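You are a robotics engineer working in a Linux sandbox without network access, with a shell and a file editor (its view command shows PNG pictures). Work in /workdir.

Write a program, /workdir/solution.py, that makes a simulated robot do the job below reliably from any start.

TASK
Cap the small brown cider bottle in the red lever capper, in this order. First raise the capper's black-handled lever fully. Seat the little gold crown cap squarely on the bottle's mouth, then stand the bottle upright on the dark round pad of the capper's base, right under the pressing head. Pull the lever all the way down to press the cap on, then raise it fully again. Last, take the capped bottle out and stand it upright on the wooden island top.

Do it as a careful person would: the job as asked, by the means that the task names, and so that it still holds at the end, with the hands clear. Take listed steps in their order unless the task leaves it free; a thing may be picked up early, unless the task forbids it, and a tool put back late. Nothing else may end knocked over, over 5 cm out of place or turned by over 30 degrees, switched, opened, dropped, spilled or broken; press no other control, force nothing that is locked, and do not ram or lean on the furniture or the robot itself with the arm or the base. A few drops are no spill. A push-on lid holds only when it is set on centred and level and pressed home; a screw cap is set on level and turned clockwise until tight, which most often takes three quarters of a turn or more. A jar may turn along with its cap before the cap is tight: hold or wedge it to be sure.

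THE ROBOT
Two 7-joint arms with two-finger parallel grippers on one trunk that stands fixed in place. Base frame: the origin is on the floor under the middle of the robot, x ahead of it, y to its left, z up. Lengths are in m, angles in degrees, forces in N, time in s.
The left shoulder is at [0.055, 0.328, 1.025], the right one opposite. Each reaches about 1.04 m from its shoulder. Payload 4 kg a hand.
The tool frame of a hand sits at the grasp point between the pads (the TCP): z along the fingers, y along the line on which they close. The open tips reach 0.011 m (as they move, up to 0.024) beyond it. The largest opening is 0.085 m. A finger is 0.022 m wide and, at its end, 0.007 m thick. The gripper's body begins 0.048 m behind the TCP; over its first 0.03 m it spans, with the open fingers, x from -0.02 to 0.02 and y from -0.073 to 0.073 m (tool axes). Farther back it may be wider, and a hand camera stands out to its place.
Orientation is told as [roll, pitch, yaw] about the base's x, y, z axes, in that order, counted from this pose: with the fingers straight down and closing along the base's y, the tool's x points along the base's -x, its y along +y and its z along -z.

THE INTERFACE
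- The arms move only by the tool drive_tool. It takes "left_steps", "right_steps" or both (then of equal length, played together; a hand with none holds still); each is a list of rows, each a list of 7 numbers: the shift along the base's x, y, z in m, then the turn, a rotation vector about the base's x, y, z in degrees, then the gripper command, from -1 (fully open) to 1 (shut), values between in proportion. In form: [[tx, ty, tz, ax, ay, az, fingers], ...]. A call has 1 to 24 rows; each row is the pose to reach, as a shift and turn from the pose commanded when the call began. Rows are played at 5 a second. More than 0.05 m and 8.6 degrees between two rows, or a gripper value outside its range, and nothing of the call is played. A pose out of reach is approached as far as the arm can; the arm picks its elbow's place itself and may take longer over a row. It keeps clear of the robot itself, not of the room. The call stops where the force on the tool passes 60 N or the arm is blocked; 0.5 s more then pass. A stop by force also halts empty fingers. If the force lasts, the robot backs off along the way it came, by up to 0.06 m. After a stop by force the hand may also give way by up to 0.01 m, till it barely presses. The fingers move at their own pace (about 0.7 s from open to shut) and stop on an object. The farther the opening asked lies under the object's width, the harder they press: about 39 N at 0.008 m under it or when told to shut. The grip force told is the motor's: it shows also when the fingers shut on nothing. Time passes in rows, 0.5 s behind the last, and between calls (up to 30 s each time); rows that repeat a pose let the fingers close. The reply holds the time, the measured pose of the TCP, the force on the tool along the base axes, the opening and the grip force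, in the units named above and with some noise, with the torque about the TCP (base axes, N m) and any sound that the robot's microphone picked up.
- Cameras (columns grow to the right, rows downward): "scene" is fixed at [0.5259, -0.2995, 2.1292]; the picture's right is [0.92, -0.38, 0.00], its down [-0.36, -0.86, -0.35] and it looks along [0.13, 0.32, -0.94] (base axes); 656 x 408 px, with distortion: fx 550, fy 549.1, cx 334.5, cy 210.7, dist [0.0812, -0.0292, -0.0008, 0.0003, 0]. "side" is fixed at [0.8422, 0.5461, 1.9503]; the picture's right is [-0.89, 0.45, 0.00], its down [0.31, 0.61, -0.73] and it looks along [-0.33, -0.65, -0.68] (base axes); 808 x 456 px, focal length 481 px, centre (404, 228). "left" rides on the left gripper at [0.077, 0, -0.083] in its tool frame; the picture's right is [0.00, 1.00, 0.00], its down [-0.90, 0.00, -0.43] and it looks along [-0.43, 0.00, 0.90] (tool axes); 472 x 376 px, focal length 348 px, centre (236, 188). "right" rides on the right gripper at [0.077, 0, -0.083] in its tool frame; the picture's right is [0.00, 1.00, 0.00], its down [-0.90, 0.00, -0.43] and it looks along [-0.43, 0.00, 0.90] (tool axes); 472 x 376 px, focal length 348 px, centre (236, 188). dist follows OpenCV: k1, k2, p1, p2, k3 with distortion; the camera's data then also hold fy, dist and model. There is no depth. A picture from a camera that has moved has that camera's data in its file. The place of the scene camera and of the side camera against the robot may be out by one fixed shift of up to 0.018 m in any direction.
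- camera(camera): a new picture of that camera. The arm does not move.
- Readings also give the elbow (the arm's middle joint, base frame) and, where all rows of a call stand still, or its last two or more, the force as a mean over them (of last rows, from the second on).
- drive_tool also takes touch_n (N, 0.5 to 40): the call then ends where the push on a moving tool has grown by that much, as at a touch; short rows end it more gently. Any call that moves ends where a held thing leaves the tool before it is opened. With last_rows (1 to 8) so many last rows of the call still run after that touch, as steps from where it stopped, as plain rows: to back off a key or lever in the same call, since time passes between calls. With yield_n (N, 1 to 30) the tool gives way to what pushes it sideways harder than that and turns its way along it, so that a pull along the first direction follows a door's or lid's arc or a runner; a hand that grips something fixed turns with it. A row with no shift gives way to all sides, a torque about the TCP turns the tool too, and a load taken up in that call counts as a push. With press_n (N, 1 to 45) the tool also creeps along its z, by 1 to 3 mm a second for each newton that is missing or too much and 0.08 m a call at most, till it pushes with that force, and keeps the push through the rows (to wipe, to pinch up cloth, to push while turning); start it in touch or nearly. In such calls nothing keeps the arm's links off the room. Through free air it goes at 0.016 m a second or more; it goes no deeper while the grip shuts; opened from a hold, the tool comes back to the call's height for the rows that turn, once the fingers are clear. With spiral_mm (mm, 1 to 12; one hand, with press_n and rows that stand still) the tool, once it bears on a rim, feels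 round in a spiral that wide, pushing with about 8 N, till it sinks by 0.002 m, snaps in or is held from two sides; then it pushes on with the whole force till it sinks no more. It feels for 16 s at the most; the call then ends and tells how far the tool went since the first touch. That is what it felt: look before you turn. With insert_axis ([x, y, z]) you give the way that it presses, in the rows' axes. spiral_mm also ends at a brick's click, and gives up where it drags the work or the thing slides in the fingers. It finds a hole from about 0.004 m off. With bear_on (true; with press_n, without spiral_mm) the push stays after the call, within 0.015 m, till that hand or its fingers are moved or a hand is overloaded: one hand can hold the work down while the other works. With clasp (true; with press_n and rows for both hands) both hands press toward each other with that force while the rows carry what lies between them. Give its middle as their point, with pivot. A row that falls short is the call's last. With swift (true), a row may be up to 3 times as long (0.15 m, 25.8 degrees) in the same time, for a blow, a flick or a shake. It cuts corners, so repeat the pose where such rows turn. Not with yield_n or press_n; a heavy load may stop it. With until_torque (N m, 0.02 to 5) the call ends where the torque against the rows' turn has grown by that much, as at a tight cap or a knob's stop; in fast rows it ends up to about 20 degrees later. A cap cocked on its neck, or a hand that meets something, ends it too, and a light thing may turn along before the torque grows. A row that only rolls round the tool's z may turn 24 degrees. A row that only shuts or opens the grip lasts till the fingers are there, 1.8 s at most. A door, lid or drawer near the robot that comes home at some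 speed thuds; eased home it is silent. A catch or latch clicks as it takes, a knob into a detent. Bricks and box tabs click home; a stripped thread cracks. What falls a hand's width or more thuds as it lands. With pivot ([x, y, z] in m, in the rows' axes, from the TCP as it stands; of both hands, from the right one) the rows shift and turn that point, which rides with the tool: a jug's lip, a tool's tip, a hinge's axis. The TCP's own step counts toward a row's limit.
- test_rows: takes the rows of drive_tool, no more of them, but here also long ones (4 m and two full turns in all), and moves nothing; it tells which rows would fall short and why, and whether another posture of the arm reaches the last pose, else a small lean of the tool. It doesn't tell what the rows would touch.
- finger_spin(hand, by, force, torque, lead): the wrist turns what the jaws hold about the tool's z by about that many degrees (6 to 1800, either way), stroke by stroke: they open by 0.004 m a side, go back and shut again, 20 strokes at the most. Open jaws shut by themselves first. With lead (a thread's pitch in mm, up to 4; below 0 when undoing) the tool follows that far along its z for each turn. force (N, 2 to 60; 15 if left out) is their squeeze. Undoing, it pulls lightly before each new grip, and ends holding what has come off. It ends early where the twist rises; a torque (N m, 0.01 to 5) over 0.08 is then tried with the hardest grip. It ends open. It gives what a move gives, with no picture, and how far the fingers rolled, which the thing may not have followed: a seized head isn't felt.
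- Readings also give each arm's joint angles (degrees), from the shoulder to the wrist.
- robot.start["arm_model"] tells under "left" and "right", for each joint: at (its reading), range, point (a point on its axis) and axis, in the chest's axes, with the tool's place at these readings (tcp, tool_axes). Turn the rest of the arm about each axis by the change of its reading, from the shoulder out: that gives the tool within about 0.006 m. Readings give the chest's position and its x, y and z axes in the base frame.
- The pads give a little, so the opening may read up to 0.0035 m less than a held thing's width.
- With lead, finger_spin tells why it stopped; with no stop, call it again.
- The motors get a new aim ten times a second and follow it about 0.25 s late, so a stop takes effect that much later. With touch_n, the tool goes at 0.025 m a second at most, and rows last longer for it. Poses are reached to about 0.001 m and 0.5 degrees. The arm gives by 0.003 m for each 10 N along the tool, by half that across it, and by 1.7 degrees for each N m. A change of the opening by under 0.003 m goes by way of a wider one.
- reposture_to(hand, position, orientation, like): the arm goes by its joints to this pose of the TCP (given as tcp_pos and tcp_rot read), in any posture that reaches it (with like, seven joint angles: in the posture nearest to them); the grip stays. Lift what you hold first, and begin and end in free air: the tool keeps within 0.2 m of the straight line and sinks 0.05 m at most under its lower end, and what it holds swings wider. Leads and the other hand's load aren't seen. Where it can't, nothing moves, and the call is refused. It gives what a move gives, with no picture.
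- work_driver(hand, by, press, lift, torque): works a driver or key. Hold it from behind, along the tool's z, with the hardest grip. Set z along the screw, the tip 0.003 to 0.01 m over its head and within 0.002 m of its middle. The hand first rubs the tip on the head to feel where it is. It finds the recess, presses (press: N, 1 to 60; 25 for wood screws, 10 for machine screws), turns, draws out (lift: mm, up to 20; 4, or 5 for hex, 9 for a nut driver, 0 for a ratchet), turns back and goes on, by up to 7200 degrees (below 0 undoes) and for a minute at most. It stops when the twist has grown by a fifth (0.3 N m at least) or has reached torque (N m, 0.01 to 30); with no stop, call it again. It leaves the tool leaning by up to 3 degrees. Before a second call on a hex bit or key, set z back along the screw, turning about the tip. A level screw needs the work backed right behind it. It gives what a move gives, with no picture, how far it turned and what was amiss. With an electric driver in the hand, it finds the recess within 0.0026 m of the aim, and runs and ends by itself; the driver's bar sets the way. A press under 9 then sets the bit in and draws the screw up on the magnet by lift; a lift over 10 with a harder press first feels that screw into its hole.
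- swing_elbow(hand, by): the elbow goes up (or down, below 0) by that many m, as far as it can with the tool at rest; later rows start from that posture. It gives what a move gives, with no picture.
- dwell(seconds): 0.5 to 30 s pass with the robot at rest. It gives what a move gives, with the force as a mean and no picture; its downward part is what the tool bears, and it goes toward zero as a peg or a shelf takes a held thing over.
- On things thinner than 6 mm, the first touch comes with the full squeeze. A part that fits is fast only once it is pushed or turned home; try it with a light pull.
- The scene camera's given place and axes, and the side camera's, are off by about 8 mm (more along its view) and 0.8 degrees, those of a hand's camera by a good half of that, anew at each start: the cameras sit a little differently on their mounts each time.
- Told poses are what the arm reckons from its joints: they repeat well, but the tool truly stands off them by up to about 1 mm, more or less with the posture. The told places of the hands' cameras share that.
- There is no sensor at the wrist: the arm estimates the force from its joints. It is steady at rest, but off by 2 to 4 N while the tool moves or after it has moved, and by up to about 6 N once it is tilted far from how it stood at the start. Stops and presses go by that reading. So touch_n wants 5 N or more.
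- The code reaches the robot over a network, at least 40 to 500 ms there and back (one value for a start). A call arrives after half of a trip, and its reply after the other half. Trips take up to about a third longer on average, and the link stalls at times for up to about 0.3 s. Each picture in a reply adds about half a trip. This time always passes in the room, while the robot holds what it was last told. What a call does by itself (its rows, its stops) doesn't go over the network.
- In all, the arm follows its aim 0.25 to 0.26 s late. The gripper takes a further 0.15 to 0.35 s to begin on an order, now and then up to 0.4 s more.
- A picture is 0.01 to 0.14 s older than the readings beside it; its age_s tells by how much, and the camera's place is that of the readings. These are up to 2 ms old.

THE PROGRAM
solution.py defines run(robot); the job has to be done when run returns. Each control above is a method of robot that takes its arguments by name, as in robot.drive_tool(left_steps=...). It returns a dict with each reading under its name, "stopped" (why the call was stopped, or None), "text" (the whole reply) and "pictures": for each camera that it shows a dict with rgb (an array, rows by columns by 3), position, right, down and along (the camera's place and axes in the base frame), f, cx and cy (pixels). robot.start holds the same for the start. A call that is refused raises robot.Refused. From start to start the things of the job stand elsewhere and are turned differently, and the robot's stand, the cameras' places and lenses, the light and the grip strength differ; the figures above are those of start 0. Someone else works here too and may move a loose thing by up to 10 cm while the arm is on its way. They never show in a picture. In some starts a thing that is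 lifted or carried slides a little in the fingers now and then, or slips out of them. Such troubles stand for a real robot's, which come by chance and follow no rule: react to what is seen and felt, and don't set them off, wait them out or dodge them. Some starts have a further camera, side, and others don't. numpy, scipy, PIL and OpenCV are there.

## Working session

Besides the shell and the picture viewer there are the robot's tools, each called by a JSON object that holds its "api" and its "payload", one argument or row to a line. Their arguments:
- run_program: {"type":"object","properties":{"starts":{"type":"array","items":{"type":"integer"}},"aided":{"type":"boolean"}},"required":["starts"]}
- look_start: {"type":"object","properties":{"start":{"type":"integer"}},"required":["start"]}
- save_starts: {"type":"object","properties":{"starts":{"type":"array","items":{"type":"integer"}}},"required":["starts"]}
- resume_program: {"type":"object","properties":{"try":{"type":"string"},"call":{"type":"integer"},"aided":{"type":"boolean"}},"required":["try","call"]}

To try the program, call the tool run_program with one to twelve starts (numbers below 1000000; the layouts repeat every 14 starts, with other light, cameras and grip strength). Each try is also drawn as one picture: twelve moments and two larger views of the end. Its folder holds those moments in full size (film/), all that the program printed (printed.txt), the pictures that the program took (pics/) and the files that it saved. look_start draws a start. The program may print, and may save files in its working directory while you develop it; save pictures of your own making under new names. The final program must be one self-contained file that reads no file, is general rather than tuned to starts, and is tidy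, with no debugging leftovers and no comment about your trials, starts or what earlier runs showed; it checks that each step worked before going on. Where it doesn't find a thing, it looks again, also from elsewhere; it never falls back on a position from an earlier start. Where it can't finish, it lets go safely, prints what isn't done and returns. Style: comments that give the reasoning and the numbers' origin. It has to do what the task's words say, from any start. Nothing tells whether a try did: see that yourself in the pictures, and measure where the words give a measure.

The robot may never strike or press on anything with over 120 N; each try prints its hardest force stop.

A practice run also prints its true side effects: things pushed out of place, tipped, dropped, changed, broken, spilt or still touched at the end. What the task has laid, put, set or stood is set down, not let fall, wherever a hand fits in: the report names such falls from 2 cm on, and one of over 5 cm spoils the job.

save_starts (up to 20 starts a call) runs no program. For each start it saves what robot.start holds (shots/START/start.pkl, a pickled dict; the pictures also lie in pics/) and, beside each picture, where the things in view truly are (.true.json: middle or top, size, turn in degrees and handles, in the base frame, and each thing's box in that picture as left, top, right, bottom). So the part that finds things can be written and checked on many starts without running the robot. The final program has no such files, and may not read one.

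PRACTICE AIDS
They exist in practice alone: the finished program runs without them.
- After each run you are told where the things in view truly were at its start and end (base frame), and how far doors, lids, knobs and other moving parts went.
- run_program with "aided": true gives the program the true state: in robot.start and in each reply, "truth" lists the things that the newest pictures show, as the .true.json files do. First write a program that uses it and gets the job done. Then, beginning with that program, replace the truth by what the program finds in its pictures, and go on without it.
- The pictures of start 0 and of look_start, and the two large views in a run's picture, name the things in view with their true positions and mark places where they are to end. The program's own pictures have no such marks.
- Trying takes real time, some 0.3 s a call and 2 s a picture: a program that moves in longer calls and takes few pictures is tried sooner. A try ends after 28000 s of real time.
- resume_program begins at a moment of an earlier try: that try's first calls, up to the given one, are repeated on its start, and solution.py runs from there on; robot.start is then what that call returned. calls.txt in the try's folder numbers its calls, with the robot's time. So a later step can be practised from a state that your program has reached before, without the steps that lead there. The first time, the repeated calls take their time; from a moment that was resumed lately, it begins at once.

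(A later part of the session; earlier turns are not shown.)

```bash
cd /workdir; cat sol/d_arm.py; cat sol/z_dev.py; cat dev/ed.py
```

```text
# ---------------------------------------------------------------- the arms

def tool_axes(azimuth, dip):
    """The fingers point that way and that far under the level; they close sideways, with the camera on top."""
    cos, sin = np.cos(np.radians(dip)), np.sin(np.radians(dip))
    x, z = sin * heading(azimuth) + cos * UP, cos * heading(azimuth) - sin * UP
    return np.column_stack([x, np.cross(z, x), z])


class Arm:
    """One arm with its camera.  Rows count from the commanded pose, so that is kept as the aim."""

    def __init__(self, robot, side):
        self.robot, self.side = robot, side
        self.shoulder = np.array([0.055, 0.328 if side == "left" else -0.328, 1.025])
        self.read(robot.start)
        self.aim, self.aim_axes = self.place, self.axes
        self.opening = FULL_OPENING
        self.calibrated = False
        self.load = None  # the foot and the axis of the held thing, in tool axes
        told = robot.start["pictures"][side]
        self.eye = (told["position"] - self.place) @ self.axes
        self.eye_axes = self.axes.T @ np.column_stack([told["right"], told["down"], told["along"]])

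    def read(self, reply):
        self.place = np.array(reply[self.side + "_tcp_pos"])
        self.axes = Rotation.from_euler("xyz", reply[self.side + "_tcp_rot"], degrees=True).as_matrix() @ DOWNWARD
        self.width = reply[self.side + "_width"]
        self.thud = "thud" in str(reply.get("heard"))

    def reaches(self, poses):
        """The wrist, 0.31 m behind the TCP, can be 0.27 to 0.70 m from the shoulder; a margin is kept."""
        return all(0.28 < np.linalg.norm(place - 0.31 * axes[:, 2] - self.shoulder) < 0.685 for place, axes in poses)

    def reposture(self, pose, like):
        place, axes = pose
        angles = Rotation.from_matrix(axes @ DOWNWARD.T).as_euler("xyz", degrees=True)
        self.read(self.robot.reposture_to(hand=self.side, position=place.tolist(), orientation=angles.tolist(), like=like))
        self.aim, self.aim_axes = pose

    def follow(self, poses, step=0.04, swing=7.0):
        """Go through the poses on straight lines.  Returns False if the arm was stopped or fell short."""
        poses = in_steps([(self.aim, self.aim_axes)] + poses, step, swing)
        fingers = 1 - 2 * self.opening / FULL_OPENING
        for first in range(0, len(poses), 24):
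            part = poses[first:first + 24]
            rows = [np.r_[place - self.aim, Rotation.from_matrix(axes @ self.aim_axes.T).as_rotvec(degrees=True), fingers]
                    for place, axes in part]
            reply = self.robot.drive_tool(**{self.side + "_steps": np.array(rows).tolist()})
            self.read(reply)
            if reply["stopped"] or any("out of reach" in key for key in reply):
                self.aim, self.aim_axes = self.place, self.axes
                return False
            self.aim, self.aim_axes = part[-1]
        return True

    def shift(self, by, step=0.04):
        return self.follow([(self.aim + by, self.aim_axes)], step)

    def move(self, *poses, step=0.04, swing=7.0):
        """A move through free air, where the tool arrives within about 1 mm."""
        if not self.follow(list(poses), step, swing) or np.linalg.norm(self.place - self.aim) > 0.005:
            raise Setback(f"the {self.side} hand was stopped on its way")
        if self.thud:
            raise Setback("something has fallen")

    def grip(self, opening):
        self.opening = opening
        self.follow([(self.aim, self.aim_axes)] * 2)

    def touch_down(self, height, doubt):
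        """Sink till something bears the hand, within `doubt` of that height, and stay there without pushing.

        The force reading is off by several newtons, but a hand that lags 1.8 mm
        behind its aim is surely borne, and then pushes with about 5 N.
        """
        if self.aim[2] > height + doubt:
            self.follow([(at_height(self.aim, height + doubt), self.aim_axes)], step=0.005)
        while self.place[2] - self.aim[2] < 0.0018:
            if self.aim[2] < height - doubt - 0.003 or not self.shift(-0.003 * UP):
                raise Setback(f"the {self.side} hand felt nothing under it")
        self.follow([(at_height(self.aim, self.place[2]), self.aim_axes)])

    def picture(self):
        return self.robot.camera(camera=self.side)["pictures"][self.side]

    def calibrate(self):
        """Correct the camera's told place and axes by the look of the fingers, whose places are known."""
        mount = find_mount(View(self.picture(), self.eye, self.eye_axes))
        if mount is not None:
            self.eye, self.eye_axes = self.eye + mount[:3], turn(mount[3:]) @ self.eye_axes
            self.calibrated = True
        return mount

    def look(self):
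        view = View(self.picture(), self.place + self.axes @ self.eye, self.axes @ self.eye_axes)
        # The fingers are left out.  Their tips swing forward from 11 to 24 mm as they close.
        half, tip = self.width / 2, 0.024 - 0.013 * (self.width / FULL_OPENING) ** 2
        section = [(-0.001, 0.001), (0.009, 0.001), (0.03, -0.04), (0.06, -0.06), (-0.001, -0.06)]
        for side in (-1, 1):
            corners = np.array([(x, side * (half + y), tip + z) for x in (-0.012, 0.012) for y, z in section])
            view.hide(self.place + corners @ self.axes.T)
        return view

    def hold(self, pose):
        self.load = np.array([pose[:3] - self.place, [pose[3], pose[4], 1]]) @ self.axes

    def load_pose(self):
        foot, axis = self.load @ self.axes.T
        return np.r_[self.place + foot, axis[:2] / axis[2]]

    def pose_for_load(self, foot, axes):
        """The tool's pose, with about these axes, that has the load stand upright at `foot`."""
        axes = turn(np.cross(unit(axes @ self.load[1]), UP)) @ axes
        return foot - axes @ self.load[0], axes


def in_steps(poses, step, swing):
    """The way through the poses, without the first, in steps of at most `step` m and `swing` degrees."""
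    steps = []
    for (start, start_axes), (end, end_axes) in zip(poses, poses[1:]):
        twist = Rotation.from_matrix(end_axes @ start_axes.T).as_rotvec()
        count = int(np.ceil(max(1, np.linalg.norm(end - start) / step, np.degrees(np.linalg.norm(twist)) / swing)))
        steps += [(start + (end - start) * k / count, turn(twist * k / count) @ start_axes) for k in range(1, count + 1)]
    return steps


# ---------------------------------------------------------------- grips and room for them
# For judging room, the hand and the things are filled with balls (x, y, z, radius).

def hand_balls(opening):
    finger, tip = opening / 2 + 0.004, 0.024 - 0.013 * (opening / FULL_OPENING) ** 2
    return np.array(
        [(0, 0, z, 0.046) for z in np.arange(-0.33, -0.1, 0.03)]                        # wrist and gripper
        + [(0, y, -0.063, 0.027) for y in (-0.046, 0, 0.046)]                           # knuckles
        + [(0, y, -0.025, 0.016) for y in (-finger - 0.006, finger + 0.006)]            # fingers
        + [(x, y, tip - 0.006, 0.006) for x in (-0.005, 0.005) for y in (-finger, finger)]
        + [(0.077, 0, -0.095, 0.026)]                                                   # camera
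        + [(0.058, y, -0.155, 0.022) for y in (-0.028, 0, 0.028)])                      # the bar behind it


def row_of_balls(start, end, radius):
    count = 2 + int(np.linalg.norm(end - start) / radius)
    return np.column_stack([np.linspace(start, end, count), np.full(count, radius)])


def bottle_balls(bottle):
    """Blown up by 8 mm, since it tips over so easily."""
    foot, shoulder, top = (bottle[:3] + height * UP for height in (0, 0.135, BOTTLE_HEIGHT - 0.01))
    return np.vstack([row_of_balls(foot, shoulder, BOTTLE_RADIUS + 0.008), row_of_balls(shoulder, top, CAP_RIM[1] + 0.008)])


def capper_balls(capper):
    """The column, the lever and the pressing head, which hangs 85 mm out and 50 mm deep under the lever."""
    pivot, outward, upper = lever_frame(capper, capper[4])
    head = pivot + 0.085 * outward
    return np.vstack([row_of_balls(pivot - PIVOT_HEIGHT * UP, pivot, 0.022), row_of_balls(pivot, pivot + 0.32 * outward, 0.018),
                      row_of_balls(head, head - 0.035 * upper, 0.028)])


def plate_balls(capper):
    corners = [capper[:3] + 0.01 * UP + across * (PLATE_HALF_WIDTH - 0.01) * heading(capper[3])
               + (PLATE_MIDDLE + along * (PLATE_HALF_LENGTH - 0.01)) * heading(capper[3] + 90)
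               for across, along in ((1, 1), (1, -1), (-1, -1), (-1, 1), (1, 1))]
    return np.vstack([row_of_balls(start, end, 0.01) for start, end in zip(corners, corners[1:])])


def room(poses, opening, obstacles):
    """The least gap between the hand, on its way through the poses, and the obstacles."""
    hand = hand_balls(opening)
    middles = np.array([place + hand[:, :3] @ axes.T for place, axes in poses[:1] + in_steps(poses, 0.01, 3)])
    gaps = np.linalg.norm(middles[:, :, None] - obstacles[:, :3], axis=-1) - hand[:, 3:] - obstacles[:, 3]
    return gaps.min()


def lever_grip(capper, angle, back=0.003):
    """The hand lies round the middle of the handle, a finger over and one under it, and turns with the lever.

    It comes 28 degrees aslant, from the side of the pivot, which keeps the wrist
    within reach over the whole swing.  The handle is bent up by 6 degrees.
    """
    pivot, outward, _ = lever_frame(capper, angle)
    _, handle, _ = lever_frame(capper, angle + 6)
    cos, sin = np.cos(np.radians(28)), np.sin(np.radians(28))
    x, z = cos * handle - sin * heading(capper[3]), cos * heading(capper[3]) + sin * handle
    return pivot + 0.25 * outward - back * z, np.column_stack([x, np.cross(z, x), z])


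def lever_angle_at(capper, place):
    pivot, along, _ = lever_frame(capper, 0.0)
    return np.degrees(np.arctan2(place[2] - pivot[2], (place - pivot) @ along))


def cap_way(cap, azimuth, dip, clear):
    """The way down to the cap: in from the height `clear`, two stops for a look, and the grip.

    The cap is only 6 mm high, so the lower corner of the tips, at (-10, 21.5) mm
    in tool axes, goes down to its foot.  The middle of the wedge of pad that
    then lies beside the cap is a little ahead of that corner.
    """
    axes, slope = tool_axes(azimuth, dip), np.tan(np.radians(dip))
    grip = cap[:3] - axes @ [-0.010, 0, 0.0215] - 0.00175 * (slope - 1 / slope) * heading(azimuth)
    stops = [at_height(grip, min(grip[2] + rise, clear)) for rise in (0.15, 0.05)]
    entry = at_height(grip - 0.6 * (clear - stops[0][2]) * heading(azimuth), clear)
    return [(place, axes) for place in (entry, *stops, grip)]


def bottle_way(bottle, azimuth):
    """The way to the bottle from the side: three stops for a look, the first over its height, and the grip.

    A dip of 8 degrees lifts the wrist clear of the table.
    """
    stops = ((0.16, 0.34), (0.115, 0.205), (0.07, BOTTLE_GRIP), (0.004, BOTTLE_GRIP))
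    return [(bottle[:3] - back * heading(azimuth) + rise * UP, tool_axes(azimuth, 8)) for back, rise in stops]




# ================= development wrapper (not part of the final program)
import pickle, sys, time, traceback
_LOG = open('log.txt', 'w'); _D = []; _T = {}; _J = []
def _log(*a): print(*a, file=_LOG, flush=True)
def _where():
    f = sys._getframe(2); names = []
    while f:
        if isinstance(f.f_locals.get('self'), Job) and f.f_code.co_name not in ('work', 'seek'): names.append(f.f_code.co_name)
        f = f.f_back
    return '<'.join(names[:2])
def _true(n):
    try:
        if n == 'capper':
            l = _T['bottle capper lever']; y = _T.get('bottle capper', {'yaw': 180})['yaw'] % 360 - 180
            return np.r_[np.array(l['pivot']) + 0.085 * heading(y + 90.) - 0.3 * UP, y, 2 - l['now']]
        t = _T['crown cap' if n == 'cap' else 'small cider bottle']; c = np.array(t['centre'])
        if n == 'cap': return np.r_[c - 0.003 * UP, np.radians(t['tilt']), 0]
        ax = (np.array(_T['small cider bottle mouth']['top']) - c) / 0.12 if t['tilt'] else UP
        return np.r_[c - 0.12 * ax, np.radians(t['tilt']), 0]
    except KeyError: return None
class _Robot:
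    def __init__(self, robot):
        self.r, self.start, self.Refused, self.last = robot, robot.start, robot.Refused, robot.start; self.n = 0
        self.note(robot.start)
    def note(self, reply):
        before = {n: _true(n) for n in ('capper', 'bottle', 'cap')}
        for t in reply.get('truth', []): _T[t['name']] = t
    def __getattr__(self, name):
        def call(**k):
            reply = getattr(self.r, name)(**k); self.note(reply); self.n += 1
            if name == 'camera':
                h = k['camera']; a = getattr(_J[0], h); pic = dict(reply['pictures'][h]); rgb = pic.pop('rgb')
                _D.append(dict(tag=_where(), cam=h, pic=dict(pic, rgb=rgb), truth=dict(_T), place=a.place, axes=a.axes, eye=a.eye, eye_axes=a.eye_axes, width=a.width, fits=[], call=self.n))
                _log(f'#{self.n} PIC {len(_D)-1} {h} {_D[-1]["tag"]}', *([f'TRUE b{(_true("bottle")[:3]*1e3).round()} {np.degrees(_true("bottle")[3]):.0f} c{(_true("cap")[:3]*1e3).round()} {np.degrees(_true("cap")[3]):.0f}'] if _true('cap') is not None and _true('bottle') is not None else []))
            else:
                h = k.get('hand') or ('left' if 'left_steps' in k else 'right'); self.last = reply
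                if reply['stopped'] or any('out of reach' in x for x in reply): _log('   STOP', reply['stopped'], [x for x in reply if 'reach' in x])
                snd = [f'{x}={reply[x]}' for x in reply if 'sound' in x or 'heard' in x]
                _log(f"#{self.n} t{reply['t']:.0f} {h[0]} {_where():32s}", np.round(reply[h + '_tcp_pos'], 4), 'F', reply[h + '_wrist_force'], 'w', reply[h + '_width'], 'J', np.round(reply[h + '_joint angles']).astype(int).tolist(), *snd)
            return reply
        return call
_confined = confined
def confined(outline, pose, ways):
    f = _confined(outline, pose, ways); f.__name__ = outline.__name__; f.full = lambda a: pose + a @ ways; return f
def best_fit(view, outline, guesses, spreads, reach=5, least=0.6, slack=0.0):
    fits = [fit(view, outline, g, spreads, reach, slack) for g in guesses]
    r0, s = max(fits, key=lambda p: p[1], default=(None, 0)); n = outline.__name__[:-8]
    r = outline.full(r0) if hasattr(outline, 'full') and r0 is not None else r0
    t = _true({'plate': 'capper', 'lever': 'capper', 'pad_rim': 'capper', 'mouth': 'bottle'}.get(n, n)) if n in ('plate', 'lever', 'pad_rim', 'mouth', 'bottle', 'cap') else None
    e = ''
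    if r is not None:
        e = (r[:3] * 1e3).round(1).tolist(), (r[3:] * (1 if n in ('plate', 'lever', 'pad_rim', 'front_edge') else 57.3)).round(1).tolist()
        if t is not None: e = *e, 'ERR', ((r[:3] - t[:3]) * 1e3).round(1).tolist(), *([round(r[4] - t[4], 1)] if n == 'lever' else [])
        if n == 'bottle' and hasattr(outline, 'full'): e = *e[:2], 'ERR', ([round(float(r0[0] * 57.3), 1), 0, 0] if len(r0) == 4 else [0 if t is None else round(float(r[2] - t[2]) * 1e3, 1), 0, 0]), *(['slide', round(float(r0[0]) * 1e3, 1)] if len(r0) == 3 else [])
    _log(f'      fit {n} {s:.2f}{"" if s >= least else " REJECTED"}', *e); _D[-1]['fits'].append((n, s, r, t, least))
    return r0 if s >= least else None
_init = Job.__init__
def _init2(self, robot): _init(self, robot); _J.append(self)
Job.__init__ = _init2
_run = run
def run(robot):
    try: _run(_Robot(robot))
    except Exception: traceback.print_exc(file=sys.stdout)
    finally: pickle.dump(_D, open('data.pkl', 'wb'))
def sub(f,a,b):
    f='/workdir/sol/'+{'A':'a_head.py','B':'b_see.py','C':'c_find.py','D':'d_arm.py','E':'e_job.py','Z':'z_dev.py'}[f]
    s=open(f).read(); assert s.count(a)==1,(f,a,s.count(a)); open(f,'w').write(s.replace(a,b))
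```

```bash
cd /workdir; sed -n 1,300p sol/e_job.py
```

```text
# ---------------------------------------------------------------- the job

def lookout(x, y, z, azimuth, dip):
    return np.array([x, y, z]), tool_axes(azimuth, dip)


# Places to look from and to wait at.  All lie before the island and higher than
# a bottle on it, so the straight ways between them are free.
LEFT_WIDE, LEFT_REST = lookout(0.42, 0.17, 1.30, -18, 42), lookout(0.47, 0.45, 1.38, -40, 29)
LEFT_SLANTED = [LEFT_REST, LEFT_WIDE, lookout(0.44, 0.08, 1.32, 10, 35), lookout(0.44, 0.05, 1.32, -35, 35)]
LEFT_STEEP = [lookout(0.50, 0.02, 1.21, -20, 55), lookout(0.50, 0.30, 1.21, 0, 55),
              lookout(0.47, -0.16, 1.21, -35, 52), lookout(0.50, 0.12, 1.24, -15, 40)]
RIGHT_LOW, RIGHT_HIGH = lookout(0.46, -0.27, 1.31, 18, 25), lookout(0.52, -0.27, 1.42, 14, -20)
RIGHT_LEVEL, RIGHT_REST = lookout(0.49, -0.25, 1.35, 28, 2), lookout(0.52, -0.42, 1.36, -10, -15)
# Postures with the elbow up and the wrist untwisted; all later poses can be reached from them.
LEFT_POSTURE, RIGHT_POSTURE = [20, -20, 0, 94, 0, 54, 0], [12, -24, 5, 104, -7, 43, 10]

CAGE = 0.029                  # 3 mm of play on each side of the handle, so that the arm and the hinge don't fight
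CAP_OPENING = 0.040           # 4 mm of play on each side of the cap
CAP_SQUEEZE = 0.022           # 8 mm under the cap's width gives the full grip
RAISED = LEVER_HIGHEST - 1.5  # the lever's angle is seen to about 0.5 degrees
MOST_SETBACKS, MOST_STEPS = 10, 45


def expect(found, otherwise):
    if found is None:
        raise Setback(otherwise)
    return found


class Job:
    def __init__(self, robot):
        self.left, self.right = Arm(robot, "left"), Arm(robot, "right")
        self.capper = self.edge = self.bottle = None
        self.home = None         # where the bottle first stood
        self.cap = None          # where the loose cap was last seen
        self.cap_grip = None     # the azimuth and dip with which it was picked up, and where it lay
        self.surveyed = False    # whether the places of the capper and the bottle can be trusted
        self.lever_seen = False  # whether capper[4] is the lever's angle now
        self.bottle_at = None    # "pad" or "table", once a close look has shown it
        self.capped = self.pressed = False
        self.setbacks = self.pad_tries = 0

    # ---- what to do next

    def next_step(self):
        """The first step whose result is not seen to hold.  So a lost cap leads back to seating it."""
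        if not self.surveyed:
            return self.survey
        if not self.lever_is_raised():
            return self.raise_lever
        if not self.capped:
            return self.seat_cap if plate_gap(self.capper, self.bottle) > 0 else self.bottle_to_table
        if not self.pressed:
            return self.press if self.bottle_at == "pad" else self.bottle_to_pad
        return None if self.bottle_at == "table" else self.bottle_to_table

    def work(self):
        for _ in range(MOST_STEPS):
            step = self.next_step()
            if step is None:
                return
            try:
                step()
            except Setback as setback:
                self.setbacks += 1
                if self.setbacks > MOST_SETBACKS:
                    raise
                print(f"Looking again: {setback}.")
                self.surveyed, self.bottle_at = False, None
                self.rest()
                self.left.follow([LEFT_WIDE])
                self.right.follow([RIGHT_LOW])
        raise Trouble("the steps keep coming undone")

    def left_undone(self):
        steps = (("raising the lever", self.lever_is_raised()), ("seating the cap", self.capped),
                 ("pressing the cap on", self.pressed),
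                 ("standing the capped bottle on the island", self.pressed and self.bottle_at == "table"))
        return [name for name, done in steps if not done]

    def variation(self):
        """After a setback the hands come some degrees from the side, so that the cameras get other views."""
        return (0, 8, -8)[self.setbacks % 3]

    def clear_height(self):
        """At this height of the TCP, a hand passes 5 cm over the bottle."""
        return self.capper[2] + BOTTLE_HEIGHT + 0.08

    def park_left(self):
        """From there its camera overlooks the work, the better with open fingers."""
        if self.left.load is None:
            self.left.opening = FULL_OPENING
        self.left.follow([LEFT_REST])

    def rest(self):
        self.right.follow([RIGHT_REST])
        self.park_left()

    # ---- looking round

    def seek(self, name, finder, arm, lookouts):
        for pose in lookouts:
            arm.move(pose)
            found = finder(arm)
            if found is not None:
                return found
        raise Trouble(f"{name} can't be found")

    def survey(self):
        """An arm's elbow drifts with every move, so each survey also puts the arms in a known posture."""
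        left, right = self.left, self.right
        right.reposture(RIGHT_LOW, RIGHT_POSTURE)
        left.reposture(LEFT_WIDE, LEFT_POSTURE)
        if not left.calibrated:
            self.seek("the left hand's fingers", Arm.calibrate, left, LEFT_SLANTED[1:])
        if not right.calibrated:
            self.seek("the right hand's fingers", Arm.calibrate, right, [RIGHT_LOW, RIGHT_LEVEL, RIGHT_HIGH])
            right.move(RIGHT_LOW)
        # The two arms' reckonings differ by up to 5 mm, so the hand that works at the capper measures it if it can.
        capper = self.locate_capper(right)
        self.capper = self.seek("the capper", self.locate_capper, left, LEFT_SLANTED) if capper is None else capper
        if self.edge is None:
            self.edge = self.seek("the island's edge", lambda arm: find_front_edge(arm.look(), self.capper[2]),
                                  left, LEFT_SLANTED[1:])
        self.bottle = self.seek("a standing bottle", lambda arm: find_bottle(arm.look(), self.capper),
                                left, LEFT_SLANTED)
        self.home = self.bottle if self.home is None else self.home
        self.park_left()
        self.surveyed = True

    def locate_capper(self, arm):
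        view = arm.look()
        if self.bottle is None:
            return find_capper(view)
        view.hide_bottle(self.bottle if self.right.load is None else self.right.load_pose())
        found = check_capper(view, self.capper)
        found = find_capper(view, self.capper[2]) if found is None else found
        return None if found is None else np.r_[found[:4], self.capper[4]]

    def watch_capper(self):
        """From its rest the left camera is good to 7 mm, enough to tell whether someone has moved the capper."""
        found = self.locate_capper(self.left)
        if found is not None and level_distance(found, self.capper) > 0.012:
            raise Setback("the capper has been moved")

    # ---- the lever

    def lever_is_raised(self):
        return self.lever_seen and self.capper[4] >= RAISED

    def note_lever(self, lever):
        self.capper[4], self.lever_seen = lever[4], True

    def raise_lever(self):
        if not self.lever_seen:
            self.note_lever(self.seek("the lever", lambda arm: find_lever(arm.look(), self.capper),
                                      self.right, [RIGHT_LOW, RIGHT_LEVEL, RIGHT_HIGH]))
        if self.lever_is_raised():
            return
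        self.right.move(RIGHT_HIGH)
        if self.room_at_lever(self.bottle) < 0 < plate_gap(self.capper, self.bottle):
            self.carry_bottle(self.free_spot(lambda spot: self.room_at_lever(spot) > 0.01))
        else:
            self.work_lever(press=False)

    def room_at_lever(self, bottle):
        way = [lever_grip(self.capper, self.capper[4] + rise, back) for rise, back in ((0, 0.11), (0, 0), (25, 0))]
        return room([RIGHT_HIGH] + way, FULL_OPENING, bottle_balls(bottle))

    def press(self):
        self.work_lever(press=True)
        if not self.pressed:
            raise Setback("the pressing head did not meet the cap")

    def work_lever(self, press):
        """Take the handle, press the cap on if asked, raise the lever, let go and see how high it stands."""
        arm, before = self.right, 0.09 + self.variation() / 400
        self.lever_seen = False
        try:
            arm.move(lever_grip(self.capper, self.capper[4], before))
            self.watch_capper()
            lever = expect(find_lever(arm.look(), self.capper), "the lever is not where it was")
            if abs(lever[4] - self.capper[4]) > 3:
                self.note_lever(lever)
                raise Setback("the lever has turned")
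            self.turn_lever(lever, press)
            self.note_lever(expect(find_lever(arm.look(), lever), "the raised lever can't be seen"))
        finally:
            if arm.aim[2] < self.clear_height() + 0.1:
                arm.follow([RIGHT_HIGH])

    def turn_lever(self, lever, press):
        arm = self.right
        try:
            arm.move(lever_grip(lever, lever[4]), step=0.02)
            seen = expect(find_lever(arm.look(), lever), "the lever is not between the fingers")
            if abs(seen[4] - lever[4]) > 2:
                raise Setback("the lever is not in the middle between the fingers")
            arm.grip(CAGE)
            if press:
                # The head meets the cap when the lever is about level.  Aiming on to the
                # lower stop leaves the arm 3 cm short, which is a push of about 25 N: as much
                # as it gives without calling itself blocked.  The last rows hold that for 1 s.
                self.swing_lever(seen, 3, 4.5)
                self.swing_lever(seen, LEVER_LOWEST - 0.5, 1, rest=4)
                # On a bottle without a cap, the hand would have come down to -6 degrees.
                self.pressed = -4.5 < lever_angle_at(seen, arm.place) < 0.5
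            # The play in the fingers costs 0.4 degrees.  Only a little more is aimed
            # for, because the capper stands loose and slides from 4 N on.
            if not (self.swing_lever(seen, LEVER_HIGHEST - 2, 4.5)
                    and self.swing_lever(seen, LEVER_HIGHEST + 0.7, 1, rest=2)):
                raise Setback("the lever did not come up")
        finally:
            arm.grip(FULL_OPENING)
            arm.shift(-0.09 * arm.aim_axes[:, 2])

    def swing_lever(self, lever, goal, pace, rest=0):
        """`pace` is in degrees a row; `rest` rows stay at the goal."""
        start = lever_angle_at(lever, self.right.aim)
        angles = np.linspace(start, goal, 1 + int(np.ceil(abs(goal - start) / pace)))[1:]
        return self.right.follow([lever_grip(lever, angle) for angle in [*angles] + [goal] * rest])

    # ---- the cap

    def seat_cap(self):
        self.pressed, self.bottle_at = False, None
        self.right.move(RIGHT_REST)
        if self.left.load is None:
            self.take_cap()
        if self.left.load is not None:
            self.put_cap()
        self.park_left()

    def seek_cap(self):
        """If no look shows a whole cap, a second round also takes one that is partly hidden."""
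        bars = iter([0.7] * len(LEFT_STEEP) + [0.55] * len(LEFT_STEEP))

        def within_reach(places):
            return (edge_gap(self.edge, places) > 0) & (level_distance(places, self.left.shoulder) < 0.9)

        def finder(arm):
            view = arm.look()
            view.hide_bottle(self.bottle)
            return find_cap(view, self.capper, within_reach, next(bars))

        return self.seek("the cap", finder, self.left, 2 * LEFT_STEEP)

    def easy_azimuth(self, place):
        """The left hand points a little less far to the side than its arm."""
        return 0.7 * azimuth_of(place[:3] - self.left.shoulder) + self.variation()

    def reaches_mouth(self, bottle, dip):
        mouth = bottle[:3] + BOTTLE_HEIGHT * UP
        return self.left.reaches(cap_way(mouth, self.easy_azimuth(bottle), dip, self.clear_height()))

    def plan_cap_grip(self, cap, bottle):
        """The azimuth and dip that leave room and are nearest to the arm's easiest, or None."""
        obstacles = [capper_balls(self.capper)]
        if cap[2] < self.capper[2] + PAD_HEIGHT / 2:
            obstacles.append(plate_balls(self.capper))
        if cap[2] < self.capper[2] + BOTTLE_HEIGHT / 2:
            obstacles.append(bottle_balls(bottle))
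        options = [(aside, dip) for aside in range(-75, 76, 15) for dip in (55, 45, 65)]
        for aside, dip in sorted(options, key=lambda option: abs(option[0]) + 2 * abs(option[1] - 55)):
            azimuth = self.easy_azimuth(cap) + aside
            way = cap_way(cap, azimuth, dip, self.clear_height())
            if (self.left.reaches(way) and self.reaches_mouth(bottle, dip)
                    and room(way, CAP_OPENING, np.vstack(obstacles)) > 0):
                return azimuth, dip
        return None

    def take_cap(self):
        arm = self.left
        cap = self.seek_cap() if self.cap is None else self.cap
        plan = self.plan_cap_grip(cap, self.bottle)
        self.cap = None
        if plan is None:
            self.carry_bottle(self.free_spot(lambda spot: self.plan_cap_grip(cap, spot) is not None))
            return
        on_bottle = cap[2] > self.capper[2] + BOTTLE_HEIGHT / 2
        way = cap_way(cap, *plan, self.clear_height())
        arm.opening = CAP_OPENING
        arm.move(way[0])
        try:
            for stop in (1, 2):
                arm.move(way[stop])
                cap = expect(check_cap(arm.look(), cap), "the cap is not where it was")
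                way = cap_way(cap, *plan, self.clear_height())
            grip, axes = way[-1]
            arm.move((grip + 0.01 * UP, axes))
            if on_bottle:
                arm.move((grip + 0.002 * UP, axes), step=0.005)
            else:
                # The table is felt for; the tips then need 1 mm for their swing forward as they close.
                arm.touch_down(grip[2], 0.005)
                arm.shift(0.001 * UP)
            seen = expect(check_cap(arm.look(), cap, span=0.004), "the cap is not between the fingers")
            if level_distance(seen, cap) > 0.003:
                raise Setback("the cap is not in the middle between the fingers")
```

```bash
cd /workdir; sed -n 300,600p sol/e_job.py; ls; ls runs 2>/dev/null | tail -30
```

```text
                raise Setback("the cap is not in the middle between the fingers")
            arm.grip(CAP_SQUEEZE)
            arm.hold(upright(seen[:3]))
            self.cap_grip = (*plan, seen)
            arm.move((arm.aim + 0.02 * UP, axes), step=0.01)
            self.watch_cap()
        finally:
            self.forget_lost_cap()
            arm.follow(way[2::-1])

    def forget_lost_cap(self):
        """The cap is 29 to 32 mm wide, and the pads give a little."""
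        if self.left.load is not None and not 0.026 < self.left.width < 0.034:
            self.left.load = None
        if self.left.load is None and self.left.opening < CAP_OPENING:
            self.left.grip(CAP_OPENING)

    def watch_cap(self):
        """Measure the cap in the fingers, where it may have slid.  Returns the view of all else."""
        self.forget_lost_cap()
        expect(self.left.load, "the cap is not in the fingers")
        view, before = self.left.look(), self.left.load_pose()
        cap = expect(check_cap(view, before, span=0.008, play=0.002), "the cap can't be seen in the fingers")
        # Its lean is seen only to 4 degrees.
        self.left.hold(cap if lean_of(cap - before) > 6 else np.r_[cap[:3], before[3:]])
        view.hide_round(cap, [CAP_RIM, CAP_TOP])
        return view

    def put_cap(self):
        arm, dip = self.left, self.cap_grip[1]
        if not self.reaches_mouth(self.bottle, dip):
            self.carry_bottle(self.free_spot(lambda spot: self.reaches_mouth(spot, dip)))
            return
        azimuth = self.easy_azimuth(self.bottle)

        def over_mouth(rise, back=0.0):
            foot = self.bottle[:3] + (BOTTLE_HEIGHT + rise) * UP - back * heading(azimuth)
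            return arm.pose_for_load(foot, tool_axes(azimuth, dip))

        try:
            # The cap is held 35 mm short of the mouth, so that one picture shows both.
            for rise, step in ((0.055, 0.04), (0.015, 0.02)):
                arm.move(over_mouth(rise, 0.035), step=step)
                view = self.watch_cap()
                self.bottle = expect(check_mouth(view, self.bottle), "the bottle's mouth is not where it was")
            arm.move(over_mouth(0.009), step=0.02)
            self.watch_cap()
            arm.move(over_mouth(0.007))
            arm.touch_down(over_mouth(0)[0][2], 0.006)
            cap = upright(arm.load_pose()[:3])
            arm.grip(CAP_OPENING + 0.01)
            arm.load = None
            arm.move((arm.aim + 0.02 * UP, arm.aim_axes), step=0.01)
            view = arm.look()
            self.judge_cap(view, expect(check_cap(view, cap, play=0), "the cap did not stay on the mouth"), self.bottle)
        finally:
            self.forget_lost_cap()
            arm.follow([(at_height(arm.aim, self.clear_height()), arm.aim_axes)])

    def judge_cap(self, view, cap, bottle):
        """Note whether a cap that was looked for on the bottle sits squarely.

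        Its lean is seen to 4 degrees, and its place to 1.5 mm, but only across the line of sight.
        """
        mouth = bottle[:3] + BOTTLE_HEIGHT * UP
        self.capped = (cap is not None and lean_of(cap) < 7
                       and np.linalg.norm(np.cross(cap[:3] - mouth, unit(mouth - view.place))) < 0.004)
        self.cap = None if self.capped else cap

    def lay_cap_back(self):
        azimuth, dip, cap = self.cap_grip
        way = cap_way(cap, azimuth, dip, self.clear_height())
        if room(way, CAP_OPENING, bottle_balls(self.bottle)) > 0 and self.left.follow(way[:-1]):
            try:
                self.left.touch_down(way[-1][0][2], 0.005)
                self.left.grip(CAP_OPENING)
                self.left.load = None
            finally:
                self.left.follow(way[2::-1])

    # ---- the bottle

    def bottle_to_pad(self):
        self.carry_bottle(None)

    def bottle_to_table(self):
        clear = min(plate_gap(self.capper, self.bottle), edge_gap(self.edge, self.bottle) - 0.02) > BOTTLE_RADIUS
        self.carry_bottle(self.bottle[:3] if clear else self.free_spot())

    def free_spot(self, suits=lambda spot: True):
        """A bare spot well behind the front edge and off the plate, near where the bottle first stood."""
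        inward, sideways = heading(self.edge[3]), heading(self.edge[3] + 90)
        on_edge = self.home[:3] - edge_gap(self.edge, self.home) * inward
        spots = [on_edge + depth * inward + aside * sideways
                 for depth in (0.08, 0.06) for aside in sorted(np.arange(-0.25, 0.26, 0.025), key=abs)]

        def finder(arm):
            view = arm.look()
            return next((spot for spot in spots if plate_gap(self.capper, spot) > 0.06 and is_bare(view, spot)
                         and suits(spot) and self.bottle_azimuth(spot) is not None), None)

        self.park_left()
        return self.seek("a free spot for the bottle", finder, self.left, LEFT_SLANTED[:2])

    def at_pad(self, foot):
        return level_distance(foot, self.capper) < 0.02

    def bottle_azimuth(self, foot):
        """From where the right hand takes a bottle at that place, or None."""
        if self.at_pad(foot):
            return self.capper[3] - 10  # turned a little away from the column
        straight_out = azimuth_of(foot[:3] - self.right.shoulder) + self.variation()
        for aside in (0, 10, -10, 20, -20, 30, -30, 40):
            way = bottle_way(foot, straight_out + aside)
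            if self.right.reaches(way) and room(way, FULL_OPENING, capper_balls(self.capper)) > 0.005:
                return straight_out + aside
        return None

    def is_centred(self):
        """The bottle's place on the pad is seen to 2 mm.  Each further try is judged 1 mm more leniently."""
        return level_distance(self.bottle, self.capper) < 0.002 + 0.001 * self.pad_tries

    def carry_bottle(self, spot):
        """Bring the bottle to a spot on the table, or with None to the pad, and see how it and its cap stand there."""
        arm, to_pad = self.right, spot is None
        azimuth = self.bottle_azimuth(self.bottle)
        if azimuth is None:
            raise Trouble("the bottle is out of reach")
        self.bottle_at = None
        self.park_left()
        arm.move(bottle_way(self.bottle, azimuth)[0])
        self.inspect_bottle()
        if to_pad and not self.capped:
            return
        if to_pad or level_distance(spot, self.bottle) > 0.01:
            try:
                for stop in (1, 2):
                    arm.move(bottle_way(self.bottle, azimuth)[stop], step=0.03)
                    self.look_at_bottle()
                if not (to_pad and self.is_centred()):
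                    self.take_bottle(azimuth)
                    self.put_bottle(self.capper[:3] + PAD_HEIGHT * UP if to_pad else spot)
            finally:
                self.leave_bottle()
            self.inspect_bottle()
        if not to_pad:
            self.bottle_at = "table"
        elif self.is_centred():
            self.bottle_at = "pad"

    def inspect_bottle(self):
        """A look at the whole bottle.  Its place is good to 7 mm only, so that counts only if it has clearly moved."""
        view = self.right.look()
        bottle = expect(check_bottle(view, self.bottle), "the bottle does not stand where it should")
        self.judge_cap(view, check_cap(view, bottle + np.r_[BOTTLE_HEIGHT * UP, 0, 0]), bottle)
        if level_distance(bottle, self.bottle) > 0.01:
            self.bottle = bottle

    def look_at_bottle(self):
        """On the pad, the same picture also shows the pad's rim round the bottle's foot."""
        view = self.right.look()
        self.bottle = expect(check_bottle(view, self.bottle), "the bottle is not where it was")
        capper = check_pad_rim(view, self.capper) if self.at_pad(self.bottle) else None
        if capper is not None:
            self.capper = capper

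    def take_bottle(self, azimuth):
        arm = self.right
        arm.move(bottle_way(self.bottle, azimuth)[-1], step=0.02)
        self.bottle = expect(check_bottle(arm.look(), self.bottle), "the bottle is not between the fingers")
        grip = bottle_way(self.bottle, azimuth)[-1]
        if np.linalg.norm(grip[0] - arm.place) > 0.002:
            arm.move(grip, step=0.005)
        arm.grip(0.0)
        arm.hold(self.bottle)
        arm.load[0, 1] = 0.0  # the fingers have pushed it to their middle
        self.feel_bottle()

    def holds_bottle(self):
        """Anything from its neck, 24 mm wide, to its body of 61 mm."""
        return self.right.load is not None and 0.018 < self.right.width < 0.066

    def feel_bottle(self):
        if not self.holds_bottle():
            raise Setback("the bottle is not in the fingers")

    def carrying_pose(self, foot, azimuth):
        """The foot is 25 mm higher than the pad: room for a slide, yet less than 5 cm over the table."""
        return self.right.pose_for_load(at_height(foot, self.capper[2] + PAD_HEIGHT + 0.025), tool_axes(azimuth, 8))

    def put_bottle(self, goal):
        """It goes slowly and upright, for the cap lies loose on it.  By the column, the way leads through the front."""
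        arm, start = self.right, self.bottle[:3]
        azimuth, goal_azimuth = azimuth_of(arm.aim_axes[:, 2]), self.bottle_azimuth(goal)
        front = -0.05 * heading(self.capper[3] - 20) * (level_distance(goal, start) > 0.03)
        first, last = start + front * self.at_pad(start), goal + front * self.at_pad(goal)
        self.pad_tries += self.at_pad(goal)
        self.bring_bottle(start, azimuth, step=0.005)
        self.straighten_bottle(start, azimuth)
        legs = 1 + int(level_distance(first, last) / 0.1)
        for share in np.linspace(0, 1, legs + 1):
            self.bring_bottle(first + share * (last - first), azimuth + share * (goal_azimuth - azimuth))
        if self.at_pad(goal):
            self.watch_capper()
        self.bring_bottle(goal, goal_azimuth)
        self.straighten_bottle(goal, goal_azimuth)
        self.stand_bottle(goal[2])
        arm.move(bottle_way(self.bottle, goal_azimuth)[2], step=0.02)
        self.look_at_bottle()

    def bring_bottle(self, foot, azimuth, step=0.015):
        """One leg of the way.  If the bottle has slid down in the fingers, the hand then rises by as much."""
        arm = self.right
        pose = self.carrying_pose(foot, azimuth)
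        if np.linalg.norm(pose[0] - arm.aim) < 0.0005:
            return
        arm.move(pose, step=step, swing=4)
        self.feel_bottle()
        slide = find_slide(arm.look(), arm.load_pose(), heading(azimuth))
        if slide is not None:
            if abs(slide[2]) < 0.005:
                return
            arm.hold(arm.load_pose() + slide)
            arm.move(self.carrying_pose(foot, azimuth), step=0.005)
        self.straighten_bottle(foot, azimuth)
        if arm.width < 0.054:
            raise Setback("the bottle has slid down to its shoulder")

    def straighten_bottle(self, foot, azimuth):
        """A bottle held or let go aslant throws its cap off.  The left camera sees a tilt to about a degree."""
        arm = self.right
        for _ in range(3):
            self.feel_bottle()
            tilt = find_tilt(self.left.look(), arm.load_pose(), heading(azimuth))
            if tilt is None or lean_of(tilt) < 2:
                return
            arm.hold(arm.load_pose() + tilt)
            arm.move(self.carrying_pose(foot, azimuth), step=0.005, swing=1.5)

    def stand_bottle(self, ground):
        """The ground is felt for over 25 mm, as the bottle may have slid since the last look."""
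        arm = self.right
        arm.touch_down(arm.place[2] + ground - arm.load_pose()[2], 0.025)
        self.bottle = upright(at_height(arm.load_pose(), ground))
        arm.grip(FULL_OPENING)
        arm.load = None

    def stand_bottle_nearby(self):
        """Set it down at the first place on the way back where all its foot is borne and nothing lies."""
        arm, view = self.right, self.left.look()
        feet = grounded(self.capper, np.linspace(arm.load_pose()[:3], self.bottle[:3], 50))
        firm = (foot for foot in feet if plate_gap(self.capper, foot) < -BOTTLE_RADIUS - 0.005
                or edge_gap(self.edge, foot) > 0.05 and is_bare(view, foot))
        foot = next(firm, feet[-1])
        if level_distance(foot, feet[0]) > 0.001:
            arm.follow([self.carrying_pose(foot, azimuth_of(arm.aim_axes[:, 2]))], step=0.015, swing=4)
        self.stand_bottle(foot[2])

    def leave_bottle(self):
        """Set the bottle down if it is still held, draw the fingers off backward, and rise."""
        arm = self.right
        if self.holds_bottle():
            self.stand_bottle_nearby()
        arm.load = None
        if arm.opening < FULL_OPENING:
            arm.grip(FULL_OPENING)
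        back = -heading(azimuth_of(arm.aim_axes[:, 2]))
        distance = min(0.07, 0.07 - (arm.aim - self.bottle[:3]) @ back)
        if distance > 0.005:
            arm.shift(distance * back, step=0.02)
        rise = self.bottle[2] + 0.34 - arm.aim[2]
        arm.shift(rise * (UP + 0.375 * back))


def run(robot):
    job = Job(robot)
    try:
        job.work()
    except (Setback, Trouble, robot.Refused) as reason:
        print(f"Stopped: {reason}.  Not done: {', '.join(job.left_undone())}.")
        if job.left.load is not None:
            job.lay_cap_back()
    job.rest()
build.sh
dev
log.txt
pics
runs
shots
sol
sol_v1
sol_v2
solution.py
start0
tab.py
017_start212
017_start213
017_start214
017_start215
017_start216
017_start217
018_start218
018_start219
018_start220
018_start221
018_start222
018_start223
018_start224
018_start225
018_start226
018_start227
018_start228
018_start229
019_start224
019_start225
019_start226
019_start227
019_start228
019_start229
019_start230
019_start231
019_start232
019_start233
019_start234
019_start235
```

```bash
cd /workdir; ls runs/018_start224; cat runs/018_start224/printed.txt | head; grep -n "swing_lever\|turn_lever" runs/018_start224/log.txt | cut -c1-200; head -5 runs/018_start224/calls.txt; ls dev
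```

```text
calls.txt
data.pkl
film
film.png
log.txt
pics
printed.txt
solution.py
28:#20 t41 r turn_lever<work_lever            [0.7694 0.0513 1.1249] F [-4.5, -1.4, 2.7] w 0.0853 J [60, 50, 54, 95, 11, -45, 46]
29:#21 PIC 8 right turn_lever<work_lever TRUE b[606. 166. 860.] 0 c[599. -27. 860.] 0
31:#22 t44 r turn_lever<work_lever            [0.7689 0.0513 1.1252] F [-3.3, -1.0, 3.1] w 0.0296 J [60, 49, 54, 95, 11, -45, 46]
32:#23 t49 r swing_lever<turn_lever           [ 0.7676 -0.186   1.4094] F [-2.7, 1.3, 0.4] w 0.0296 J [45, 28, 38, 92, -24, -52, 1]
33:#24 t51 r swing_lever<turn_lever           [ 0.7676 -0.1964  1.4092] F [-5.4, 3.2, 1.5] w 0.03 J [44, 28, 38, 92, -25, -52, -1]
34:#25 t53 r turn_lever<work_lever            [ 0.7677 -0.1976  1.4096] F [-3.5, -0.9, 0.9] w 0.0853 J [44, 28, 38, 92, -25, -52, -1]
35:#26 t54 r turn_lever<work_lever            [ 0.6873 -0.1916  1.3675] F [-3.2, 0.2, 1.2] w 0.0853 J [51, 22, 37, 110, -27, -65, 2]
146:#106 t160 r turn_lever<work_lever            [ 0.7671 -0.1945  1.4092] F [-4.5, -0.1, 1.6] w 0.0853 J [50, 30, 46, 93, -25, -50, -5]
147:#107 PIC 35 right turn_lever<work_lever TRUE b[ 771. -109.  880.] 0 c[ 771. -109. 1120.] 0
149:#108 t162 r turn_lever<work_lever            [ 0.7668 -0.1947  1.4093] F [-4.6, -0.2, 1.7] w 0.0288 J [50, 30, 46, 93, -25, -50, -5]
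150:#109 t167 r swing_lever<turn_lever           [0.7678 0.0541 1.1718] F [-2.5, 2.3, 1.8] w 0.0291 J [63, 50, 60, 94, 8, -47, 34]
151:#110 t172 r swing_lever<turn_lever           [0.7688 0.0528 1.1494] F [-1.0, 3.6, 28.6] w 0.0335 J [64, 52, 63, 95, 13, -47, 37]
152:#111 t178 r swing_lever<turn_lever           [ 0.7669 -0.1852  1.4092] F [-3.6, -3.2, 1.2] w 0.0288 J [50, 30, 46, 92, -24, -50, -4]
153:#112 t179 r swing_lever<turn_lever           [ 0.7667 -0.1959  1.4086] F [-3.6, 1.0, 0.4] w 0.0291 J [50, 30, 47, 93, -25, -50, -6]
154:#113 t182 r turn_lever<work_lever            [ 0.7667 -0.1975  1.4088] F [-4.8, 0.4, 0.7] w 0.0853 J [50, 30, 47, 93, -25, -51, -6]
155:#114 t184 r turn_lever<work_lever            [ 0.6865 -0.1918  1.3672] F [-2.9, -2.0, 2.9] w 0.0853 J [58, 24, 47, 110, -26, -63, -3]
1 9.3 s reposture_to
2 17.8 s reposture_to
3 18.8 s drive_tool
4 19.1 s camera
5 21.3 s drive_tool
base.py
co.py
crop.py
dm.py
e1.py
e2.py
e2h.py
e3.py
e4.py
e5.py
e6.py
ed.py
faults.py
g1.py
g2.pkl
g2.py
g3.py
k2.py
k3.py
kin.py
lab.py
lg.py
m0.pkl
mont.py
p0.py
p1.py
p2.py
p3.py
p4.py
q0.py
q1.py
q10.py
q11.py
q12.py
q13.py
q2.py
q3.py
q4.py
q5.py
q6.py
q7.py
q8.py
q9.py
sl.py
sm.py
t.py
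tagsheet.py
```

```bash
cd /workdir; cat > solution.py <<'EOF'
import numpy as np
def run(robot):
    def show(tag, r):
        lev=[t for t in r.get('truth',[]) if 'lever' in t['name']]
        print(tag, r['t'], r['right_tcp_pos'], r['right_wrist_force'], r['right_width'], r.get('heard'), r['stopped'], [(t.get('now')) for t in lev])
    def pic(tag):
        r=robot.camera(camera='scene'); 
        print(tag, [(t['name'], t.get('now'), t.get('centre'), t.get('tilt')) for t in r['truth'] if any(w in t['name'] for w in ('capper','cap','cider'))])
    show('start', robot.start); pic('start')
    f = 1-2*0.029/0.085
    for n in (32, 40, 40):
        r=robot.drive_tool(right_steps=[[0,0,0,0,0,0,f]]*15, press_n=n, insert_axis=[0,0,-1], bear_on=True)
        show(f'press {n}', r); print(r['text'][-400:]); pic(f'press {n}')
    r=robot.camera(camera='left')
    print([t for t in r['truth'] if 'cap' in t['name']])
EOF
```

```text
(no output)
```

{"api": "resume_program", "payload": {
  "try": "018_start224",
  "call": 110,
  "aided": true
}}

```text
start 224: the program ran to its end; ended at 187 s after 8 calls; force stops 0; side effects: capper lever is still touched; picture: runs/020_start224/film.png
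truly, at the start (base frame, m): bottle capper lever middle [0.77, -0.033, 1.13], turned to 10.0 degrees (shut -88.0, open 10.0); crown cap middle [0.599, -0.027, 0.863], turned -116.0 degrees; small cider bottle mouth top [0.606, 0.166, 1.1], turned 10.0 degrees; small cider bottle middle [0.606, 0.166, 0.98], turned 10.0 degrees; bottle capper bottle stand top [0.77, -0.11, 0.88], turned -180.0 degrees; bottling island top [0.6, 0.0, 0.86], turned 90.0 degrees
truly, at the end (base frame, m): bottle capper lever middle [0.77, -0.03, 1.153], turned to 2.2 degrees (shut -88.0, open 10.0); crown cap middle [0.771, -0.11, 1.122], turned -156.0 degrees; small cider bottle mouth top [0.771, -0.11, 1.12], turned -42.0 degrees; small cider bottle middle [0.771, -0.11, 1.0], turned -42.0 degrees; bottle capper bottle stand top [0.77, -0.11, 0.88], turned -180.0 degrees; bottling island top [0.6, 0.0, 0.86], turned 90.0 degrees; bottle capper middle [0.77, -0.04, 1.017], turned -180.0 degrees; cider vat tap middle [0.904, 0.28, 1.055], turned to 0.0 degrees (shut 0.0, open 60.0); tasting glass middle [0.887, 0.28, 0.903], turned 90.0 degrees; cider vat middle [1.024, 0.28, 1.112], turned -90.0 degrees; cider vat lid middle [1.045, 0.28, 1.246], turned to -0.0 degrees (shut 0.0, open 100.0); vat stand middle [1.055, 0.28, 0.925], turned -90.0 degrees; bottling island middle top drawer middle [0.656, 0.12, 0.732], slid to 0.0 (shut 0.0, open 0.19)
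truly, parts that move: bottle capper lever turns from -88 (shut) to 10 (open) degrees: 10 at the start, -88 to 10 on the way, 2.2 at the end; cider vat tap turns from 0 (shut) to 60 (open) degrees: 0 at the start, 0 to 0 on the way, 0 at the end; bottling island middle top drawer slides from 0 (shut) to 190 (open) mm: 0 at the start, 0 to 0 on the way, 0 at the end; cider vat lid turns from 0 (shut) to 100 (open) degrees: -0 at the start, -0 to -0 on the way, -0 at the end; bottling island right top drawer slides from 0 (shut) to 190 (open) mm: -0 at the start, -0 to -0 on the way, -0 at the end; bottling island middle middle drawer slides from 0 (shut) to 190 (open) mm: 0 at the start, 0 to 0 on the way, 0 at the end
right_elbow: [0.2211, -0.032, 1.274]
right joints allow a turn about the tool's z of: [360.0, -260.0]
chest position: [-0.0003, -0.0001, 1.0248]
chest axes: [[1.0, 0.0, 0.0003], [0.0, 1.0, 0.0], [-0.0003, 0.0, 1.0]]
stops so far: 1
stopped in row 15 (right hand): the arm was blocked (hand on something outside); the commanded pose is now the measured one
press 40 [('bottle capper lever', 2.3, [0.77, -0.03, 1.153], None), ('crown cap', None, [0.771, -0.11, 1.122], 2), ('small cider bottle mouth', None, None, None), ('small cider bottle', None, [0.771, -0.11, 1.0], 0), ('bottle capper bottle stand', None, None, None), ('bottle capper', None, [0.77, -0.04, 1.017], 0), ('cider vat tap', 0.0, [0.904, 0.28, 1.055], None), ('cider vat', None, [1.024, 0.28, 1.112], 0), ('cider vat lid', -0.0, [1.045, 0.28, 1.246], None)]
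press 40 186.2 [0.7699, 0.0536, 1.1535] [-7.7, -0.6, 12.0] 0.0312 None stopped in row 15 (right hand): the arm was blocked (hand on something outside); the commanded pose is now the measured one [2.3]
: [62.5, 54.8, 61.5, 95.2, 5.3, -52.8, 39.3]
right_elbow: [0.2279, -0.026, 1.263]
right joints allow a turn about the tool's z of: [360.0, -260.0]
chest position: [-0.0004, -0.0001, 1.0248]
chest axes: [[1.0, 0.0, 0.0004], [0.0, 1.0, 0.0], [-0.0004, 0.0, 1.0]]
stops so far: 2
stopped in row 15 (right hand): the arm was blocked (hand on something outside); the commanded pose is now the measured one
press 40 [('bottle capper lever', 2.3, [0.77, -0.03, 1.153], None), ('crown cap', None, [0.771, -0.11, 1.122], 2), ('small cider bottle mouth', None, None, None), ('small cider bottle', None, [0.771, -0.11, 1.0], 0), ('bottle capper bottle stand', None, None, None), ('bottle capper', None, [0.77, -0.04, 1.017], 0), ('cider vat tap', 0.0, [0.904, 0.28, 1.055], None), ('cider vat', None, [1.024, 0.28, 1.112], 0), ('cider vat lid', -0.0, [1.045, 0.28, 1.246], None)]
[{'name': 'bottle capper lever', 'centre': [0.77, -0.03, 1.153], 'handles': [[0.77, 0.07, 1.159]], 'moves': 'turns', 'axis': [-1.0, 0.0, 0.0], 'pivot': [0.77, -0.195, 1.16], 'now': 2.3, 'shut_open': [-88.0, 10.0]}, {'name': 'crown cap', 'centre': [0.771, -0.11, 1.122], 'size': [0.031, 0.029, 0.006], 'yaw': -156.0, 'tilt': 2, 'foot_top_z': [1.118, 1.126]}, {'name': 'bottle capper bottle stand', 'top': [0.77, -0.11, 0.88], 'size': [0.07, 0.07], 'yaw': -180.0}, {'name': 'bottle capper', 'centre': [0.77, -0.04, 1.017], 'size': [0.14, 0.38, 0.315], 'yaw': -180.0, 'tilt': 0, 'foot_top_z': [0.86, 1.175]}]
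```

```bash
cd /workdir; grep -n "^start\|^press" runs/020_start224/printed.txt | cut -c1-420
```

```text
1:start 171.5 [0.7689, 0.0529, 1.149] [-1.0, 3.6, 28.6] 0.0335 None None [3.1]
2:start [('bottle capper lever', 3.1, [0.77, -0.03, 1.15], None), ('crown cap', None, [0.771, -0.11, 1.121], 3), ('small cider bottle mouth', None, None, None), ('small cider bottle', None, [0.771, -0.109, 1.0], 0), ('bottle capper bottle stand', None, None, None), ('bottle capper', None, [0.77, -0.04, 1.017], 0), ('cider vat tap', 0.0, [0.904, 0.28, 1.055], None), ('cider vat', None, [1.024, 0.28, 1.112], 0), ('cide
3:press 32 175.8 [0.7691, 0.0529, 1.148] [1.9, 3.5, 32.1] 0.034 None None [3.3]
14:press 32 [('bottle capper lever', 3.3, [0.77, -0.031, 1.15], None), ('crown cap', None, [0.771, -0.11, 1.12], 3), ('small cider bottle mouth', None, None, None), ('small cider bottle', None, [0.771, -0.11, 1.0], 0), ('bottle capper bottle stand', None, None, None), ('bottle capper', None, [0.77, -0.04, 1.017], 0), ('cider vat tap', 0.0, [0.904, 0.28, 1.055], None), ('cider vat', None, [1.024, 0.28, 1.112], 0), ('c
15:press 40 180.6 [0.769, 0.0529, 1.1538] [-6.4, 1.0, 10.5] 0.0316 None stopped in row 15 (right hand): the arm was blocked (hand on something outside); the commanded pose is now the measured one [2.3]
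23:press 40 [('bottle capper lever', 2.3, [0.77, -0.03, 1.153], None), ('crown cap', None, [0.771, -0.11, 1.122], 2), ('small cider bottle mouth', None, None, None), ('small cider bottle', None, [0.771, -0.11, 1.0], 0), ('bottle capper bottle stand', None, None, None), ('bottle capper', None, [0.77, -0.04, 1.017], 0), ('cider vat tap', 0.0, [0.904, 0.28, 1.055], None), ('cider vat', None, [1.024, 0.28, 1.112], 0), ('
24:press 40 186.2 [0.7699, 0.0536, 1.1535] [-7.7, -0.6, 12.0] 0.0312 None stopped in row 15 (right hand): the arm was blocked (hand on something outside); the commanded pose is now the measured one [2.3]
32:press 40 [('bottle capper lever', 2.3, [0.77, -0.03, 1.153], None), ('crown cap', None, [0.771, -0.11, 1.122], 2), ('small cider bottle mouth', None, None, None), ('small cider bottle', None, [0.771, -0.11, 1.0], 0), ('bottle capper bottle stand', None, None, None), ('bottle capper', None, [0.77, -0.04, 1.017], 0), ('cider vat tap', 0.0, [0.904, 0.28, 1.055], None), ('cider vat', None, [1.024, 0.28, 1.112], 0), ('
```

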